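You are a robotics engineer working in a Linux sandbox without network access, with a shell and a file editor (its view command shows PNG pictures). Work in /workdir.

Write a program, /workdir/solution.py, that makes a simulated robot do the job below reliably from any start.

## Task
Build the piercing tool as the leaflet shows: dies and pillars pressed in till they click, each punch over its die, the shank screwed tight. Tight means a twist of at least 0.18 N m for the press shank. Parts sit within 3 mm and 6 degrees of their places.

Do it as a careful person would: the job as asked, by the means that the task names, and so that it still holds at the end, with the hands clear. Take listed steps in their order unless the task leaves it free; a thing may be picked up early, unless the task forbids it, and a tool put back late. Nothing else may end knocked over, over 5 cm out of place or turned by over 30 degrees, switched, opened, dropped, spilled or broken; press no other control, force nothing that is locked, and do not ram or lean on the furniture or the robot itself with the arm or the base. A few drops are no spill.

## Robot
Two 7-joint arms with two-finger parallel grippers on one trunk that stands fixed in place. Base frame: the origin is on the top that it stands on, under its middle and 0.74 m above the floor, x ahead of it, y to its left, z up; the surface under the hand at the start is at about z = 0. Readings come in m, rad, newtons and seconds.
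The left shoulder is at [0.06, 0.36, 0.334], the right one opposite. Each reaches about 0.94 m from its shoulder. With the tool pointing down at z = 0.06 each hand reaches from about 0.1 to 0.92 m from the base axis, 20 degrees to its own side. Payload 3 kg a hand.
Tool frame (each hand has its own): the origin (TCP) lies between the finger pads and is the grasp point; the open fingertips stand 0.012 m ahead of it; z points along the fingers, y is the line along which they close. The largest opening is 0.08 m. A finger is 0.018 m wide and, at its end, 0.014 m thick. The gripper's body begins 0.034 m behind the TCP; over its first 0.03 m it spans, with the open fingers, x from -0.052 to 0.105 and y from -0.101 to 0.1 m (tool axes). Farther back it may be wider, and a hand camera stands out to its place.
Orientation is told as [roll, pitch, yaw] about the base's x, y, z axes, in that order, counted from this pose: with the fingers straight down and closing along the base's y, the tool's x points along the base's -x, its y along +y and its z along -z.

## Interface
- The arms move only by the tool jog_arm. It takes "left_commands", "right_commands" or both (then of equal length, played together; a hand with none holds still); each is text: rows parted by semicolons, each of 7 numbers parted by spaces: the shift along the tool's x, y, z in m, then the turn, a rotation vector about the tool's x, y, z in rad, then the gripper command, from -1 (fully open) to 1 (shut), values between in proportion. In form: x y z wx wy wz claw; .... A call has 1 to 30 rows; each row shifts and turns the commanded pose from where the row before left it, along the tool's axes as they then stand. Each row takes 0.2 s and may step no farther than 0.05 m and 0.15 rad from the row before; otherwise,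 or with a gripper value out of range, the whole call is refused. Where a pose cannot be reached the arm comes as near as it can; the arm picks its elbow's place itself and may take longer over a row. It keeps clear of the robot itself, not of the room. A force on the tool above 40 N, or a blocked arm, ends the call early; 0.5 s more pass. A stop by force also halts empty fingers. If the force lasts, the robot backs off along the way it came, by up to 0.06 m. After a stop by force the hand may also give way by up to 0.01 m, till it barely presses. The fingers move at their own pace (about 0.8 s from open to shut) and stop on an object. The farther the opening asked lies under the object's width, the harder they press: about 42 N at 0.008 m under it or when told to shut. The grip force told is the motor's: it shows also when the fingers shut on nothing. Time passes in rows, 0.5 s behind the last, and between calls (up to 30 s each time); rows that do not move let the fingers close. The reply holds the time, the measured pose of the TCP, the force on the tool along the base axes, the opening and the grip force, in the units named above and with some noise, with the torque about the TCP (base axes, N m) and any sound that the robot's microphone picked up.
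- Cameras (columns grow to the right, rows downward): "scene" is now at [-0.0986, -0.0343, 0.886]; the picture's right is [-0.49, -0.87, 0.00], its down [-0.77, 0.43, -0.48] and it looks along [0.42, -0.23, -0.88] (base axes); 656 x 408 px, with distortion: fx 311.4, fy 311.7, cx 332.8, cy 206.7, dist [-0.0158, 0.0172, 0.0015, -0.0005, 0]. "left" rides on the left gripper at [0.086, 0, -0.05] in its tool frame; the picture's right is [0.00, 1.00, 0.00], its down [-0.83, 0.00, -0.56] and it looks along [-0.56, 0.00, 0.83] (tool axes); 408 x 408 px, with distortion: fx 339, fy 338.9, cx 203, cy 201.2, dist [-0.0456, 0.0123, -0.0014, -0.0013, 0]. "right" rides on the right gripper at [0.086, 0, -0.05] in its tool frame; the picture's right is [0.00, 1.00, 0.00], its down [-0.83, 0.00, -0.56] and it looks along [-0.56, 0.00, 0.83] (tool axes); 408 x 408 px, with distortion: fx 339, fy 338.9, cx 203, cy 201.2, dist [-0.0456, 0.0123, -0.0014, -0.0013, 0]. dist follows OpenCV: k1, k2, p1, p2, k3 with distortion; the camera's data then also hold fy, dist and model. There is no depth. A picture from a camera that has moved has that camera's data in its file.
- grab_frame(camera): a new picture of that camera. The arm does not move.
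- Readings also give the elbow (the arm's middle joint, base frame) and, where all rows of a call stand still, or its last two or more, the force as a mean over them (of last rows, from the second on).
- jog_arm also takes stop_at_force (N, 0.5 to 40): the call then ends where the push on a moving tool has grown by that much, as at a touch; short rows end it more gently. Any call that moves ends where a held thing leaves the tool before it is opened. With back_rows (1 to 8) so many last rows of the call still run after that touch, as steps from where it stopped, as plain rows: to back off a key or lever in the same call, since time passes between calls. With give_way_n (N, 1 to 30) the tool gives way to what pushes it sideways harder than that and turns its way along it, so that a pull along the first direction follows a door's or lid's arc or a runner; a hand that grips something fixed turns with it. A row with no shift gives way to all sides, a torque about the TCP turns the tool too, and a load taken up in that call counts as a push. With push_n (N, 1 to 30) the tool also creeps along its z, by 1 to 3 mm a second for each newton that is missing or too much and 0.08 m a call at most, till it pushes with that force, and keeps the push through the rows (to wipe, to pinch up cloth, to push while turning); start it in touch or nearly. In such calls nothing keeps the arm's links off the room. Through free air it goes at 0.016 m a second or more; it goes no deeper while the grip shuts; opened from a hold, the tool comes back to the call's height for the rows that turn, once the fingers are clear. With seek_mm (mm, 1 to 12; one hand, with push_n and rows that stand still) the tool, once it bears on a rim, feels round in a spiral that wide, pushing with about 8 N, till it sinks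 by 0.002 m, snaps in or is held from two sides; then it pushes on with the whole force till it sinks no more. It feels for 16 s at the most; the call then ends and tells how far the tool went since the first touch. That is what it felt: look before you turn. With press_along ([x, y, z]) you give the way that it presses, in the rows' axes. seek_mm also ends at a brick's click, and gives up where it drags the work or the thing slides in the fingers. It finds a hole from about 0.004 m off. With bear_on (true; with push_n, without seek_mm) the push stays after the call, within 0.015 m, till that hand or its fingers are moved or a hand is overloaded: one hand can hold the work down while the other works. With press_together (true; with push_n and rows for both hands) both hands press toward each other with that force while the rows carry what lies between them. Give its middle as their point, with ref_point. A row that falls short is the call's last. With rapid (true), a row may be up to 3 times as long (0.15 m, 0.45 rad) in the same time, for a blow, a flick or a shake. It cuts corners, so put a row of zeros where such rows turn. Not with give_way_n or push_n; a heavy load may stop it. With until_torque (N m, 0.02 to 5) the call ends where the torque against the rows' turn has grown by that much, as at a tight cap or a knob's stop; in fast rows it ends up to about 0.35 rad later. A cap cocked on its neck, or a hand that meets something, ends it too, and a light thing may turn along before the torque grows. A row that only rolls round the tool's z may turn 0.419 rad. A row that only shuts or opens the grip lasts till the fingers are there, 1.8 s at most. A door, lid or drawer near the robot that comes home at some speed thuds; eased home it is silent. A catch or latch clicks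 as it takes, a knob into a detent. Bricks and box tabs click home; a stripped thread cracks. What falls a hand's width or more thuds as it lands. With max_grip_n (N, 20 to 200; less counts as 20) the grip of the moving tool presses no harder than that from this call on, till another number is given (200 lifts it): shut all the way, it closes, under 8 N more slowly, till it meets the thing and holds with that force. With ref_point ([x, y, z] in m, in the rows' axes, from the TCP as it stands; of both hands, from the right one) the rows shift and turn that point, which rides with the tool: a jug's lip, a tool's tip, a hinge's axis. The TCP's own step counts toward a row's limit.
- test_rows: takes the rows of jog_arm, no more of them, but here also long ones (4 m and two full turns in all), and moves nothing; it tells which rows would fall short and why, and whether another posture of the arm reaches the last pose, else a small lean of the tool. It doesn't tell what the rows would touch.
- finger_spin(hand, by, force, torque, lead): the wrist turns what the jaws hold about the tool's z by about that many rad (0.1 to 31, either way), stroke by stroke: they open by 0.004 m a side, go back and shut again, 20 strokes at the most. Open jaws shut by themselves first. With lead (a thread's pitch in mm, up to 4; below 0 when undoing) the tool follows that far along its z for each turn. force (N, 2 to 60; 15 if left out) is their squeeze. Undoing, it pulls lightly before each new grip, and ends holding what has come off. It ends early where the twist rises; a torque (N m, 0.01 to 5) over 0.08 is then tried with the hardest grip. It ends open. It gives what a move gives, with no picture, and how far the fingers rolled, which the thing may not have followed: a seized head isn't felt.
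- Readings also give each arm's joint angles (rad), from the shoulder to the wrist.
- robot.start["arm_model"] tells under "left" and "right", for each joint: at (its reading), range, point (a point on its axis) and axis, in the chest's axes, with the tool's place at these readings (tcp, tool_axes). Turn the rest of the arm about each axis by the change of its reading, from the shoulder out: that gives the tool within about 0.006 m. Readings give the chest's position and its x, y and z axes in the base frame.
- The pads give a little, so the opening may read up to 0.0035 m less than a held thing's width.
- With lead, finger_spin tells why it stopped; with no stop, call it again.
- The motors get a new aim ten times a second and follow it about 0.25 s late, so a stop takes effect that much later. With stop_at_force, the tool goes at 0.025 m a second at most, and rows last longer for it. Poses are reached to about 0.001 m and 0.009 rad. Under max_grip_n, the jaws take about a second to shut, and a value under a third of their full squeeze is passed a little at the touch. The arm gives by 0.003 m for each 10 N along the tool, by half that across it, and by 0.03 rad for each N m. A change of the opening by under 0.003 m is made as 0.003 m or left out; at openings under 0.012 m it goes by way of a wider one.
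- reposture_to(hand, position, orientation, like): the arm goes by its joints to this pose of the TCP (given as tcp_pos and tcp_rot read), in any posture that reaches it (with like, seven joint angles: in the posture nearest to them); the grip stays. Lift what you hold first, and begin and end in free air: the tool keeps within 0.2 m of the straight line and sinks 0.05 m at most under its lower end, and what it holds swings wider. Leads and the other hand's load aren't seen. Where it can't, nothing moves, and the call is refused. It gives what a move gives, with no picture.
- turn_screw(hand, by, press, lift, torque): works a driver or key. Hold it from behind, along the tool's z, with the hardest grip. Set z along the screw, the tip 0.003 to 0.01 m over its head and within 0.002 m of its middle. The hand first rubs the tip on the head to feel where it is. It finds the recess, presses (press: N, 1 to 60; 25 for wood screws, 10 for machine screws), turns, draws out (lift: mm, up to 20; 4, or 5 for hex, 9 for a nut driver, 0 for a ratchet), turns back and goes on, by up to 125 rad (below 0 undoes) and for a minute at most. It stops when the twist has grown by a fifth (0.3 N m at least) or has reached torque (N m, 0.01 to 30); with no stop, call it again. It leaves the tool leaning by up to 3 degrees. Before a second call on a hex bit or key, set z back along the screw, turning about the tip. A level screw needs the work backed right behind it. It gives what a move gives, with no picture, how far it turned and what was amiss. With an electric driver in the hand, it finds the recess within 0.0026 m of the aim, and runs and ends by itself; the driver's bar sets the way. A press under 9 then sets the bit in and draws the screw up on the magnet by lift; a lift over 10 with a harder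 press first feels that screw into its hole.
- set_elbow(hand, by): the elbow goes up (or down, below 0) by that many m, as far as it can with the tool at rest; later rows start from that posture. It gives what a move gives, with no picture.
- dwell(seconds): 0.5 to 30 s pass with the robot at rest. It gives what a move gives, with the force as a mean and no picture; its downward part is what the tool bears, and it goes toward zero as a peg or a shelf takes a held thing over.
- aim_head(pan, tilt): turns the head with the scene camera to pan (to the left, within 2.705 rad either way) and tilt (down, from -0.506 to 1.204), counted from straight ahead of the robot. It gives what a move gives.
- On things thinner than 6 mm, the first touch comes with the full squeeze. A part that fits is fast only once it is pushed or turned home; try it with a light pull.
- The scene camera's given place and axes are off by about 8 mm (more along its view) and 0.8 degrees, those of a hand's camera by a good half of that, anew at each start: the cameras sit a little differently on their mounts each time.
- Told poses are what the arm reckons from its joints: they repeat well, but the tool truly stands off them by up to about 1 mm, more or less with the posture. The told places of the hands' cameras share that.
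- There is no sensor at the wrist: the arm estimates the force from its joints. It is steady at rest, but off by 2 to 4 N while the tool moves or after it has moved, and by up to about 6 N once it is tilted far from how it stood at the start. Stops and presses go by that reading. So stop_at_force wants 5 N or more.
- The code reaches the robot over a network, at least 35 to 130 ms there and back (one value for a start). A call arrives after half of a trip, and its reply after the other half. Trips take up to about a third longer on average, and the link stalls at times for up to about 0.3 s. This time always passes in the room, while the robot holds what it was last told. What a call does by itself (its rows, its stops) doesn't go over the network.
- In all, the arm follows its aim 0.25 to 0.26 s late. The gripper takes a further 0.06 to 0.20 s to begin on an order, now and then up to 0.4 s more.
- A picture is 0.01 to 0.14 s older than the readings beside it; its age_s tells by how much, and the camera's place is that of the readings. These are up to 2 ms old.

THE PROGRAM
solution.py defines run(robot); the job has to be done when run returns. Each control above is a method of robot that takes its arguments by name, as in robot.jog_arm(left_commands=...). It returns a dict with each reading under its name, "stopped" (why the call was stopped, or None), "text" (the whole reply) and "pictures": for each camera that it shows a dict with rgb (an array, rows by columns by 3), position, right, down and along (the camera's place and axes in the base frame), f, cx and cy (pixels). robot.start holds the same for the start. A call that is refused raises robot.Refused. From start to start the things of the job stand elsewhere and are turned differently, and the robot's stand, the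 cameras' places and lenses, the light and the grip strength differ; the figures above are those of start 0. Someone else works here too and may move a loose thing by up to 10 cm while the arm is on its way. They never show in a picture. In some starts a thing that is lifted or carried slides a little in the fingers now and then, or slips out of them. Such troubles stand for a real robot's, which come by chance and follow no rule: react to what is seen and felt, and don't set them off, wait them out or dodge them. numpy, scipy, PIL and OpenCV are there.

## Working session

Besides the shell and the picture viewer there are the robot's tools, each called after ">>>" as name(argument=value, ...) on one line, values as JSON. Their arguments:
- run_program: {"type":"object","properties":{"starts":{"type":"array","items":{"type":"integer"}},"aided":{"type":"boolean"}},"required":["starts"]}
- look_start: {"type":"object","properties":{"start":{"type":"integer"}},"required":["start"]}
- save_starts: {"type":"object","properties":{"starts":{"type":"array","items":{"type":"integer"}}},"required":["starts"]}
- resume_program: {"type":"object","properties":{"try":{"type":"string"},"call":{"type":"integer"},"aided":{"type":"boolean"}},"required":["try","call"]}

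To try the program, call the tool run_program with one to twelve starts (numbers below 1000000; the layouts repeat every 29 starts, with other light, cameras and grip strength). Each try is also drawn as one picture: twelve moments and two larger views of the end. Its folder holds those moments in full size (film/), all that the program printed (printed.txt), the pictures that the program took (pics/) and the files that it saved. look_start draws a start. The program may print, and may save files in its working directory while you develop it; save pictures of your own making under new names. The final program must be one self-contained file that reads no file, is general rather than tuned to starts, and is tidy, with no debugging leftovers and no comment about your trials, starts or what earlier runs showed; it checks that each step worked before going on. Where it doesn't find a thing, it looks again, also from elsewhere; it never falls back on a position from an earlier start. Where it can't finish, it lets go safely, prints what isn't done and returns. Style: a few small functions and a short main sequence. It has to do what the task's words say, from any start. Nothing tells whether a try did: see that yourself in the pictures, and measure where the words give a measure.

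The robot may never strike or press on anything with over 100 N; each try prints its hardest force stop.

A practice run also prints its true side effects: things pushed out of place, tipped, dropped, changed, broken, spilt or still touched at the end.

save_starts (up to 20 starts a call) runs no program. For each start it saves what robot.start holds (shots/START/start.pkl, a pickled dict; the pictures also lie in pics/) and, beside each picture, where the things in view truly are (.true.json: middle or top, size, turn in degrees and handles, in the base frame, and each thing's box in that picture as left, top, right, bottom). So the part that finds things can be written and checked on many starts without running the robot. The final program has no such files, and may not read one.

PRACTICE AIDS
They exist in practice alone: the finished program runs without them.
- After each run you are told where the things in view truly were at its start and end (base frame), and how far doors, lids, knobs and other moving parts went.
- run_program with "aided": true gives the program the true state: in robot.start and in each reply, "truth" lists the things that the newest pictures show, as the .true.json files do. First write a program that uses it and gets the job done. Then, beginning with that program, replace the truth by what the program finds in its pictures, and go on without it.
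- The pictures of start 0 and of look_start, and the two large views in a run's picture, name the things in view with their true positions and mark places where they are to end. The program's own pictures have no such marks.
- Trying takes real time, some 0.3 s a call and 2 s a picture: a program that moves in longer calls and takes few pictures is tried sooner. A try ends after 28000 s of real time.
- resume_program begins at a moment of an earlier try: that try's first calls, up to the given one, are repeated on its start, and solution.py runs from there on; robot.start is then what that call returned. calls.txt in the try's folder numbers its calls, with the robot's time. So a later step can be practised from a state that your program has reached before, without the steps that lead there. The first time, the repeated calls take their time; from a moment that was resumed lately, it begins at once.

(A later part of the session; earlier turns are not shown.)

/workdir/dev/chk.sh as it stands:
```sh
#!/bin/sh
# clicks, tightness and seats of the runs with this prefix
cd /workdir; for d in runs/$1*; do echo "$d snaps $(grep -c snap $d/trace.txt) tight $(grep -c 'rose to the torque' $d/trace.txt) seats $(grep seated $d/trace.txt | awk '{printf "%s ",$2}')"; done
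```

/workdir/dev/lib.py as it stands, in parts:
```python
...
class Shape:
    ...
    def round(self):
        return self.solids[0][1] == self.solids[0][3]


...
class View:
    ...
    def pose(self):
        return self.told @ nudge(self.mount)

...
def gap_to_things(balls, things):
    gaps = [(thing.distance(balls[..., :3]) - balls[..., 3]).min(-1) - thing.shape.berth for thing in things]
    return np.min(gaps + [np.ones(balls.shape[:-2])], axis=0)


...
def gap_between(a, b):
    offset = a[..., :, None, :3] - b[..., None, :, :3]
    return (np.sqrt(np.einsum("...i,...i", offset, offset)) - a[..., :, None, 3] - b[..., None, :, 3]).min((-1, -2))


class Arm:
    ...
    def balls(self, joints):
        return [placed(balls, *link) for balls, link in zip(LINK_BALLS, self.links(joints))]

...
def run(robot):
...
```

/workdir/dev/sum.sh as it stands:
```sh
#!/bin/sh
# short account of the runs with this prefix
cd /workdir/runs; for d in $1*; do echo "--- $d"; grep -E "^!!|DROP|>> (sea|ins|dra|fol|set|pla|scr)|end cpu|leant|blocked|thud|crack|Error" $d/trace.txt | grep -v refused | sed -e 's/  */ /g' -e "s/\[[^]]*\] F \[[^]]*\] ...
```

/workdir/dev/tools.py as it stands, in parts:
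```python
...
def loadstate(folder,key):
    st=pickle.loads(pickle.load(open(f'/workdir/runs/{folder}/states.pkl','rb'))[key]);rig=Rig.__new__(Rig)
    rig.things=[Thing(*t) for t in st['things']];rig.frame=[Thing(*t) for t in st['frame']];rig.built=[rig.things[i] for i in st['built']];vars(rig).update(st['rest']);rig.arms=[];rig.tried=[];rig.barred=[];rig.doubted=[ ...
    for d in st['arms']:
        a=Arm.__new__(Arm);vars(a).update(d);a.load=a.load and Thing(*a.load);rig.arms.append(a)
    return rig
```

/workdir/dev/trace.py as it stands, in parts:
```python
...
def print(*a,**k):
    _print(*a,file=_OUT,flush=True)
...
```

>>> run_program(starts=[80,53,55,85], aided=true)

```text
start 80: the program ran to its end; ended at 1621 s after 610 calls; force stops 1, the hardest at 40 N; side effects: none; picture: runs/041_start80/film.png
truly, at the start (base frame, m): die shoe middle [0.32, 0.222, 0.01], turned 113.0 degrees; stripper collar middle [0.026, 0.182, 0.006], turned 88.0 degrees; blue die spring middle [0.151, 0.209, 0.014], turned -125.0 degrees; stripper collar middle [0.228, -0.086, 0.006], turned 170.0 degrees; blue die spring middle [0.145, 0.141, 0.014], turned 158.0 degrees; large piercing punch middle [0.56, 0.475, 0.031], turned -112.0 degrees; small piercing punch middle [0.444, 0.187, 0.031], turned 34.0 degrees; black stripper plate middle [0.339, 0.058, 0.005], turned -140.0 degrees; orange punch plate middle [0.151, 0.04, 0.018], turned -141.0 degrees; guide pillar middle [0.583, 0.382, 0.052], turned -122.0 degrees; guide pillar middle [0.555, 0.337, 0.052], turned -122.0 degrees; large die button middle [0.695, 0.405, 0.01], turned -16.0 degrees; small die button middle [0.304, 0.382, 0.01], turned -49.0 degrees; press shank middle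 [0.4, 0.491, 0.018], turned -153.0 degrees; piercing tool leaflet middle [0.515, -0.031, 0.133], turned -144.0 degrees; pillar and punch holder middle [0.542, 0.315, 0.012], turned -122.0 degrees
truly, at the end (base frame, m): die shoe middle [0.32, 0.222, 0.01], turned 113.0 degrees; large piercing punch middle [0.326, 0.207, 0.065], turned -167.0 degrees; black stripper plate middle [0.32, 0.221, 0.037], turned 113.0 degrees; orange punch plate middle [0.32, 0.222, 0.088], turned 114.0 degrees; guide pillar middle [0.34, 0.174, 0.051], turned -143.0 degrees; guide pillar middle [0.299, 0.27, 0.051], turned -7.0 degrees; press shank middle [0.32, 0.222, 0.114], turned 109.0 degrees

start 53: the program ran to its end; ended at 1226 s after 552 calls; force stops 1, the hardest at 40 N; side effects: none; picture: runs/041_start53/film.png
truly, at the start (base frame, m): die shoe middle [0.337, 0.229, 0.01], turned -132.0 degrees; stripper collar middle [0.118, 0.174, 0.006], turned 116.0 degrees; blue die spring middle [0.338, 0.474, 0.014], turned 47.0 degrees; stripper collar middle [0.071, 0.112, 0.006], turned 136.0 degrees; blue die spring middle [0.394, 0.061, 0.014], turned 61.0 degrees; large piercing punch middle [0.496, 0.193, 0.031], turned -87.0 degrees; small piercing punch middle [0.555, 0.276, 0.031], turned 150.0 degrees; black stripper plate middle [0.259, 0.339, 0.005], turned 149.0 degrees; orange punch plate middle [0.259, 0.045, 0.018], turned -26.0 degrees; guide pillar middle [0.571, 0.46, 0.052], turned -129.0 degrees; guide pillar middle [0.538, 0.419, 0.052], turned -129.0 degrees; large die button middle [0.481, 0.249, 0.01], turned -99.0 degrees; small die button middle [0.411, 0.411, 0.01], turned -8.0 degrees; press shank middle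 [0.204, 0.246, 0.018], turned 26.0 degrees; piercing tool leaflet middle [0.583, 0.053, 0.133], turned -132.0 degrees; pillar and punch holder middle [0.522, 0.399, 0.012], turned -129.0 degrees
truly, at the end (base frame, m): die shoe middle [0.337, 0.229, 0.01], turned -132.0 degrees; blue die spring middle [0.302, 0.191, 0.056], turned -9.0 degrees; blue die spring middle [0.373, 0.268, 0.056], turned 108.0 degrees; black stripper plate middle [0.337, 0.229, 0.037], turned -132.0 degrees; orange punch plate middle [0.337, 0.229, 0.088], turned -132.0 degrees; guide pillar middle [0.372, 0.267, 0.051], turned -57.0 degrees; guide pillar middle [0.302, 0.191, 0.051], turned 138.0 degrees; large die button middle [0.348, 0.241, 0.019], turned 158.0 degrees; small die button middle [0.326, 0.217, 0.019], turned 98.0 degrees; press shank middle [0.337, 0.229, 0.114], turned 116.0 degrees

start 55: the program ran to its end; ended at 1334 s after 558 calls; force stops 3, the hardest at 40 N; side effects: none; picture: runs/041_start55/film.png
truly, at the start (base frame, m): die shoe middle [0.332, 0.233, 0.01], turned -135.0 degrees; stripper collar middle [0.243, 0.301, 0.006], turned 81.0 degrees; blue die spring middle [0.315, 0.374, 0.014], turned -28.0 degrees; stripper collar middle [0.35, 0.136, 0.006], turned 87.0 degrees; blue die spring middle [0.222, 0.108, 0.014], turned -115.0 degrees; large piercing punch middle [0.531, 0.493, 0.031], turned -53.0 degrees; small piercing punch middle [0.688, 0.335, 0.031], turned -29.0 degrees; black stripper plate middle [0.134, 0.185, 0.005], turned -140.0 degrees; orange punch plate middle [0.19, 0.01, 0.018], turned -52.0 degrees; guide pillar middle [0.535, 0.303, 0.052], turned -123.0 degrees; guide pillar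 middle [0.507, 0.26, 0.052], turned -123.0 degrees; large die button middle [0.48, 0.487, 0.01], turned 139.0 degrees; small die button middle [0.444, 0.318, 0.01], turned -133.0 degrees; press shank middle [0.639, 0.224, 0.018], turned -9.0 degrees; piercing tool leaflet middle [0.48, -0.022, 0.133], turned -136.0 degrees; pillar and punch holder middle [0.493, 0.238, 0.012], turned -123.0 degrees
truly, at the end (base frame, m): die shoe middle [0.333, 0.234, 0.01], turned -135.0 degrees; blue die spring middle [0.37, 0.271, 0.056], turned 124.0 degrees; large piercing punch middle [0.344, 0.246, 0.065], turned -5.0 degrees; black stripper plate middle [0.333, 0.234, 0.037], turned -135.0 degrees; orange punch plate middle [0.333, 0.234, 0.088], turned -134.0 degrees; guide pillar middle [0.296, 0.197, 0.051], turned 59.0 degrees; guide pillar middle [0.37, 0.271, 0.051], turned 15.0 degrees; press shank middle [0.333, 0.234, 0.114], turned -136.0 degrees

start 85: the program ran to its end; ended at 1236 s after 578 calls; force stops 0; side effects: none; picture: runs/041_start85/film.png
truly, at the start (base frame, m): die shoe middle [0.344, -0.27, 0.01], turned -45.0 degrees; stripper collar middle [0.574, -0.315, 0.006], turned -173.0 degrees; blue die spring middle [0.233, -0.284, 0.014], turned -49.0 degrees; stripper collar middle [0.457, -0.314, 0.006], turned -19.0 degrees; blue die spring middle [0.451, -0.109, 0.014], turned 45.0 degrees; large piercing punch middle [0.407, -0.143, 0.031], turned 108.0 degrees; small piercing punch middle [0.077, 0.079, 0.031], turned -137.0 degrees; black stripper plate middle [0.459, -0.497, 0.005], turned 31.0 degrees; orange punch plate middle [0.378, -0.438, 0.018], turned -144.0 degrees; guide pillar middle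 [0.123, -0.091, 0.052], turned -57.0 degrees; guide pillar middle [0.151, -0.135, 0.052], turned -57.0 degrees; large die button middle [0.326, -0.08, 0.01], turned -19.0 degrees; small die button middle [0.448, -0.242, 0.01], turned -103.0 degrees; press shank middle [0.257, -0.391, 0.018], turned -81.0 degrees; piercing tool leaflet middle [0.616, -0.062, 0.133], turned -50.0 degrees
truly, at the end (base frame, m): die shoe middle [0.344, -0.27, 0.01], turned -45.0 degrees; blue die spring middle [0.307, -0.233, 0.056], turned -19.0 degrees; small piercing punch middle [0.355, -0.281, 0.065], turned 175.0 degrees; black stripper plate middle [0.344, -0.27, 0.037], turned -45.0 degrees; orange punch plate middle [0.344, -0.27, 0.088], turned -45.0 degrees; guide pillar middle [0.38, -0.307, 0.051], turned 60.0 degrees; guide pillar middle [0.307, -0.233, 0.051], turned 0.0 degrees; press shank middle [0.344, -0.27, 0.114], turned -127.0 degrees
```

```bash
cd /workdir; sh dev/sum.sh 041 22; sh dev/chk.sh 041
```

```text
--- 041_start53
end cpu156;
--- 041_start55
 >> plan_clearing #49; >> drag #49; >> search #59; #120 jog l t245  w0.0 sl0.07 {'stopped': "stopped in row 7 (left hand): the arm was blocked (arm near the rob;!! #363 the spring is not where it was; >> search #364;end cpu154;
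--- 041_start80
end cpu148;
--- 041_start85
!! #268 the collar is not where it was; >> search #269;end cpu132;
runs/041_start53 snaps 4 tight 2 seats 0.4 0.3 -0.1 -0.1 0.1 0.1 0.0 -0.3 -0.9 
runs/041_start55 snaps 4 tight 2 seats -0.0 0.1 -0.1 -0.3 -0.1 0.2 0.2 0.3 -0.5 
runs/041_start80 snaps 4 tight 2 seats 0.1 0.2 -0.3 -1.4 -0.8 0.2 0.3 -0.1 -0.0 
runs/041_start85 snaps 4 tight 2 seats 0.6 0.1 -0.1 -0.3 0.1 -0.1 0.2 -0.2 -0.5 
```

```bash
cd /workdir && sed -n '/#104 /,/#135 /p' runs/041_start55/trace.txt | sed -e 's/  */ /g' | cut -c1-420 | grep -v refused | head -34; grep -c refused runs/041_start80/trace.txt; awk '/ #[0-9]+ /{t=$4; sub("t","",t); if(t-p>25) print p, $0; p=t}' runs/041_start80/trace.txt | cut -c1-100 | head -20
```

```text
 #104 jog l t211 [343.7 244.5 43.8] F [ 2.6 -0.6 0. ] w22.5 foot [344.3 244.1 22.7] sl0.24 
 #105 jog l t213 [343.2 244.9 39.2] F [ 1.8 -1. -0.2] w22.5 foot [343.7 244.5 18.1] sl0.24 {'stopped': 'stopped in row 8 (left hand): force'}
 #106 jog l t214 [343. 244.7 37.5] F [ 1.1 -0.5 -1.4] w22.5 foot [343.7 244.5 16.4] sl0.25 
 #107 jog l t215 [343.3 244.8 37.1] F [ 2.1 -0.9 -0.1] w22.5 foot [343.8 244.5 16. ] sl0.24 
 #108 jog l t216 [343.2 244.7 37.3] F [ 0.5 0.9 -0.1] w22.5 foot [343.7 244.4 16.2] sl0.25 
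 #109 jog l t217 [343.3 244.7 37.2] F [ 0.9 0.4 -0.5] w22.5 foot [343.9 244.4 16.1] sl0.25 
 #110 jog l t218 [343.5 244.8 36. ] F [ 1.6 -0.3 0.4] w22.5 foot [344.1 244.5 14.9] sl0.25 
 #111 jog l t219 [343.5 244.9 35.9] F [ 1.5 -0.4 0.9] w32.7 sl0.25 
 #112 jog l t220 [343.4 244.7 54.9] F [ 0.1 -0.9 -1.6] w32.7 sl0.22 
 #113 jog l t223 [343.6 244.5 145.9] F [ 1.4 -0.8 -0.3] w32.7 sl0.21 
 >> press #113
 #114 jog l t224 [343.6 244.6 145.7] F [ 1.4 -0.8 -0.3] w0.0 sl0.21 
 #115 rep l t230 [411.2 304.1 167. ] F [ 1.6 -2.7 0.2] w0.0 sl0.50 
 #116 rep l t232 [420.7 298.6 138.1] F [ 0.1 0.3 -0.3] w0.0 sl0.51 
 #117 rep l t234 [521.3 341.8 213.6] F [ 0.6 -0.4 -1.9] w0.0 sl0.44 
 #118 rep l t235 [437.8 286.4 170.9] F [ 1.7 -0.7 -1. ] w0.0 sl0.33 
 #119 jog l t241 [344.1 244.6 139.9] F [ 2.7 -0.2 -0.7] w0.0 sl0.10 
 #120 jog l t245 [343.6 243.9 75.5] F [ 1.4 0.4 -0.3] w0.0 sl0.07 {'stopped': "stopped in row 7 (left hand): the arm was blocked (arm near the robot's body)"}
 #121 jog l t251 [343.4 244.4 45.8] F [0.1 0. 0.2] w0.0 sl0.15 
 #122 jog l t253 [343.8 244. 41.6] F [-0.6 0.8 4.3] w0.0 sl0.17 {'stopped': 'stopped in row 6 (left hand): force'}
 #123 jog l t254 [343.4 243.7 41.5] F [1.8 2. 8.1] w0.0 sl0.17 
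 #124 jog l t255 [343.1 244.3 40.4] F [-0.2 -0.7 1.6] w0.0 sl0.17 {'stopped': 'stopped in row 1 (left hand): the force on the tool passed its limit at 40 N (the readings are from after the stop)', 'heard': 'snap'}
 #125 jog l t258 [343.1 243.5 139.9] F [ 0.3 -0.5 -0.9] w0.0 sl0.06 
== small die 16 call 125 cpu69
 #126 rep l t261 [446.1 552.1 262.1] F [ 0.8 -0.4 -0.4] w0.0 sl0.48 
 #127 rep l t264 [ 80.6 859.1 397.9] F [-0.1 0. -0.7] w0.0 sl0.91 
 #128 rep l t267 [-413. 585.2 520.7] F [-0.5 -2.2 -1.4] w0.0 sl0.27 
 #129 rep r t269 [ 89.8 -921.3 498. ] F [ 0.7 0. -1.9] w0.0 sl1.14 {'OFF': ([-1.68, -0.03, 0.17, 1.69, -0.04, 1.43, 0.3], [-1.48, -0.03, -0.02, 1.69, -0.04, 1.43, 0.3])}
 #130 rep r t271 [ 456.6 -806.6 474.1] F [ 0.9 0.7 -2.2] w0.0 sl1.13 
 #131 rep r t274 [ 670.4 -498.4 411.5] F [ 1.2 0.1 -2.1] w0.0 sl1.15 
 #132 rep r t276 [ 656.5 -108.1 346.7] F [ 0.8 -0.7 -2.4] w0.0 sl1.00 
 #133 rep r t279 [333.2 232.8 239.8] F [ 1.1 1. -0.6] w0.0 sl0.77 
 #136 rep r t284 [332.6 233.3 240.5] F [ 0.8 0.2 -0.5] w0.0 sl1.20 
 #139 rep r t289 [332.5 234.1 240.2] F [ 1.4 0.1 -2.1] w0.0 sl0.75 
8
77     #50 rep r t111 [ 567.3 -256.5  418. ] F [-0.3  1.5 -1.5] w79.9 sl1.08 
was     #105 rep l t208 [376.3 219.8 138.9] F [ 0.4 -2.9  1. ] w0.0 sl0.38 
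was     #106 rep l t209 [349.8 214.8 136. ] F [ 1.1 -2.4  1.2] w0.0 sl0.27 
was     #107 jog l t212 [326.7 206.2 140.4] F [-0.8 -0.1  1. ] w0.0 sl0.10 
was     #539 rep l t1037 [399.8 400.5 147.1] F [-1.3 -0.6 -2.9] w24.7 foot [399.5 399.6 126.8] sl0.2
was     #540 jog l t1042 [379.8 319.2 151. ] F [-0.3 -0.8 -0.2] w24.7 foot [378.9 317.6 130.8] sl0.1
was     #541 jog l t1045 [352.9 266.3 148.1] F [-0.2 -0.5  0.1] w24.7 foot [352.1 265.6 127.8] sl0.1
was     #542 jog l t1048 [321.1 221.7 146.5] F [-0.2  0.5 -0.7] w24.7 foot [321.  221.7 126.2] sl0.0
1544     #587 fin l t1573 [320.1 220.9 121.7] F [-1.  -3.9  0.7] w39.6 foot [320.  220.9 101.4] sl0.
```

```bash
cd /workdir && sed -n '/#536 /,$p' runs/041_start80/trace.txt | sed -e 's/  */ /g' -e 's/foot \[[^]]*\]//' | cut -c1-260 | grep -v "refused\|spot" | awk 'NR<22 || NR>50'; python3 - <<'E'
import sys; sys.path[:0]=['/workdir/dev']
from tools import *
rig=loadstate('041_start55',125);a=rig.arms[0];print(a.joints.round(2),a.pose.round(2))
def d(q):
    b=a.balls(q);return 'self %s '%([min(round(float(gap_between(b[i][3*(i==4):],b[j]))*1e3) for j in (0,1)) for i in (4,5,6)])+' '.join('%s%s'%(t.kind,[int(gap_to_things(x,[t])*1e3) for x in b[2:]]) for t in rig.frame if gap_to_things(np.vstack(b[2:]),[t])<.09)
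print(d(a.joints))
E
```

```text
 #536 jog l t1032 [400. 489.1 20.3] F [-0.2 -2. 0.8] w24.7 sl0.40 
 #537 jog l t1033 [399.9 489.5 44.8] F [ 1.1 0.3 -3.3] w24.7  sl0.37 
 #538 jog l t1036 [399.7 489.2 145.3] F [-1.5 -1.9 -0.6] w24.7  sl0.31 
 #539 rep l t1037 [399.8 400.5 147.1] F [-1.3 -0.6 -2.9] w24.7  sl0.26 
 #540 jog l t1042 [379.8 319.2 151. ] F [-0.3 -0.8 -0.2] w24.7  sl0.19 
 #541 jog l t1045 [352.9 266.3 148.1] F [-0.2 -0.5 0.1] w24.7  sl0.11 
 #542 jog l t1048 [321.1 221.7 146.5] F [-0.2 0.5 -0.7] w24.7  sl0.06 
 #545 jog l t1052 [320.2 221.1 130.3] F [ 1.1 -1.2 -0.7] w24.7  sl0.05 
 #546 jog l t1054 [320.1 221.1 122.2] F [-0.7 -3.3 -3.2] w24.7  sl0.05 
 #547 fin l t1075 [319.6 221.3 121.4] F [-0.8 -1.4 1.1] w38.5  sl0.05 {'fingers rolled': 1.204, 'strokes': 2, 'q': [-1.76, 0.47, 1.98, 2.99, -0.92, 0.55, -0.23]}
 #548 jog l t1078 [319.5 221.5 121.2] F [-0.2 1. 1.1] w38.5  sl0.05 
 #549 fin l t1099 [320.2 221.8 120.4] F [-0.2 -1.1 0.5] w38.7  sl0.05 {'fingers rolled': 1.204, 'strokes': 2, 'q': [-1.77, 0.46, 1.98, 2.99, -0.92, 0.53, -0.25]}
 #550 jog l t1102 [320.2 220.3 121.3] F [-1.5 -0.1 1.4] w38.7  sl0.05 
 #551 fin l t1124 [320.4 220.5 120.7] F [ 0.2 -2.3 2.2] w38.5  sl0.05 {'fingers rolled': 1.204, 'strokes': 2, 'q': [-1.76, 0.47, 1.97, 2.99, -0.92, 0.54, -0.23]}
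 #552 jog l t1127 [320.3 221. 122. ] F [ 0.5 -1.4 2.3] w38.5  sl0.05 
 #553 fin l t1149 [320.4 221.2 121.5] F [-0.9 -2.4 1.8] w38.5  sl0.05 {'fingers rolled': 1.204, 'strokes': 2, 'q': [-1.77, 0.47, 1.98, 2.99, -0.94, 0.54, -0.22]}
 #554 jog l t1152 [320.3 221.5 121.1] F [-0.5 0.1 -0.2] w38.5  sl0.05 
 #555 fin l t1173 [320. 221.1 120.1] F [-1.2 -0.7 3.4] w39.4  sl0.05 {'fingers rolled': 1.204, 'strokes': 2, 'q': [-1.76, 0.46, 1.97, 2.99, -0.93, 0.53, -0.22]}
 #556 jog l t1176 [320. 221.2 121.5] F [0.9 0.5 0.6] w39.4  sl0.05 
 #557 fin l t1197 [320.3 221.5 120.7] F [-0.4 -1.4 2.1] w38.3  sl0.05 {'fingers rolled': 1.204, 'strokes': 2, 'q': [-1.77, 0.46, 1.98, 2.99, -0.92, 0.54, -0.23]}
 #558 jog l t1200 [320.1 221.6 122.1] F [-0.3 -1. 2.7] w38.3  sl0.05 
 #588 jog l t1576 [320. 220.9 121.4] F [-1.1 -0.6 -1.9] w39.6  sl0.04 
 #589 fin l t1595 [320. 221.1 120.7] F [-0.1 0.2 0.2] w38.5  sl0.03 {'stopped': 'the twist at the wrist rose to the torque asked for', 'fingers rolled': 0.157, 'strokes': 2, 'q': [-1.84, 0.41, 2.08, 3.0, -0.83, 0.48, -0.32]}
 #590 jog l t1596 [320. 221.1 120.7] F [-0.1 0.1 0.2] w32.6 sl0.03 
 #591 jog l t1598 [319.7 221.7 140.7] F [-0.5 -1.8 -0.7] w32.6 sl0.03 
 #592 jog l t1599 [319.7 221.6 161. ] F [-1.6 -0.7 0. ] w32.6 sl0.04 
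 #593 rep l t1604 [479. 365.3 178.1] F [-0.6 -1.7 0.7] w32.6 sl0.48 
 #594 rep l t1606 [403.1 430.3 167.8] F [ 0.7 -2.1 -1.3] w32.6 sl0.38 
 #595 rep l t1608 [384.8 345.1 184.3] F [ 1.8 -0.9 1.6] w32.6 sl0.32 
 #596 rep l t1610 [370.4 214.8 240.6] F [ 0. -0.1 0.7] w32.6 sl0.29 
 seated -0.0
 >> withdraw #598
 #599 rep l t1615 [448.7 528.7 344.9] F [ 1.6 -2.6 2. ] w32.6 sl0.64 
 #600 rep l t1617 [165.2 830.2 440.6] F [-2.4 -1.8 0.9] w32.6 sl0.99 
 #601 rep l t1620 [-300.5 740.5 521.4] F [-1.4 -3.3 0.8] w32.6 sl0.58 
 #602 rep r t1621 [-299.4 -741.4 520.8] F [ 2.4 0.8 -0.4] w24.7 sl0.56 
end cpu148
[-0.3  -0.42  0.89  2.98  0.66  0.54 -1.62] [[ 0.    1.    0.    0.34]
 [ 1.   -0.    0.    0.24]
 [ 0.    0.   -1.    0.14]
 [ 0.    0.    0.    1.  ]]
self [57, 71, 130] 
```

```bash
cd /workdir; ls; wc -l src/*.py
```

```text
dev
pics
runs
shots
solution.py
src
start0
tmp
  235 src/10_shapes.py
  228 src/20_vision.py
  160 src/25_finding.py
  174 src/30_arm.py
  161 src/40_rig.py
  221 src/50_planning.py
  188 src/60_looking.py
  240 src/70_handling.py
  135 src/80_job.py
 1742 total
```

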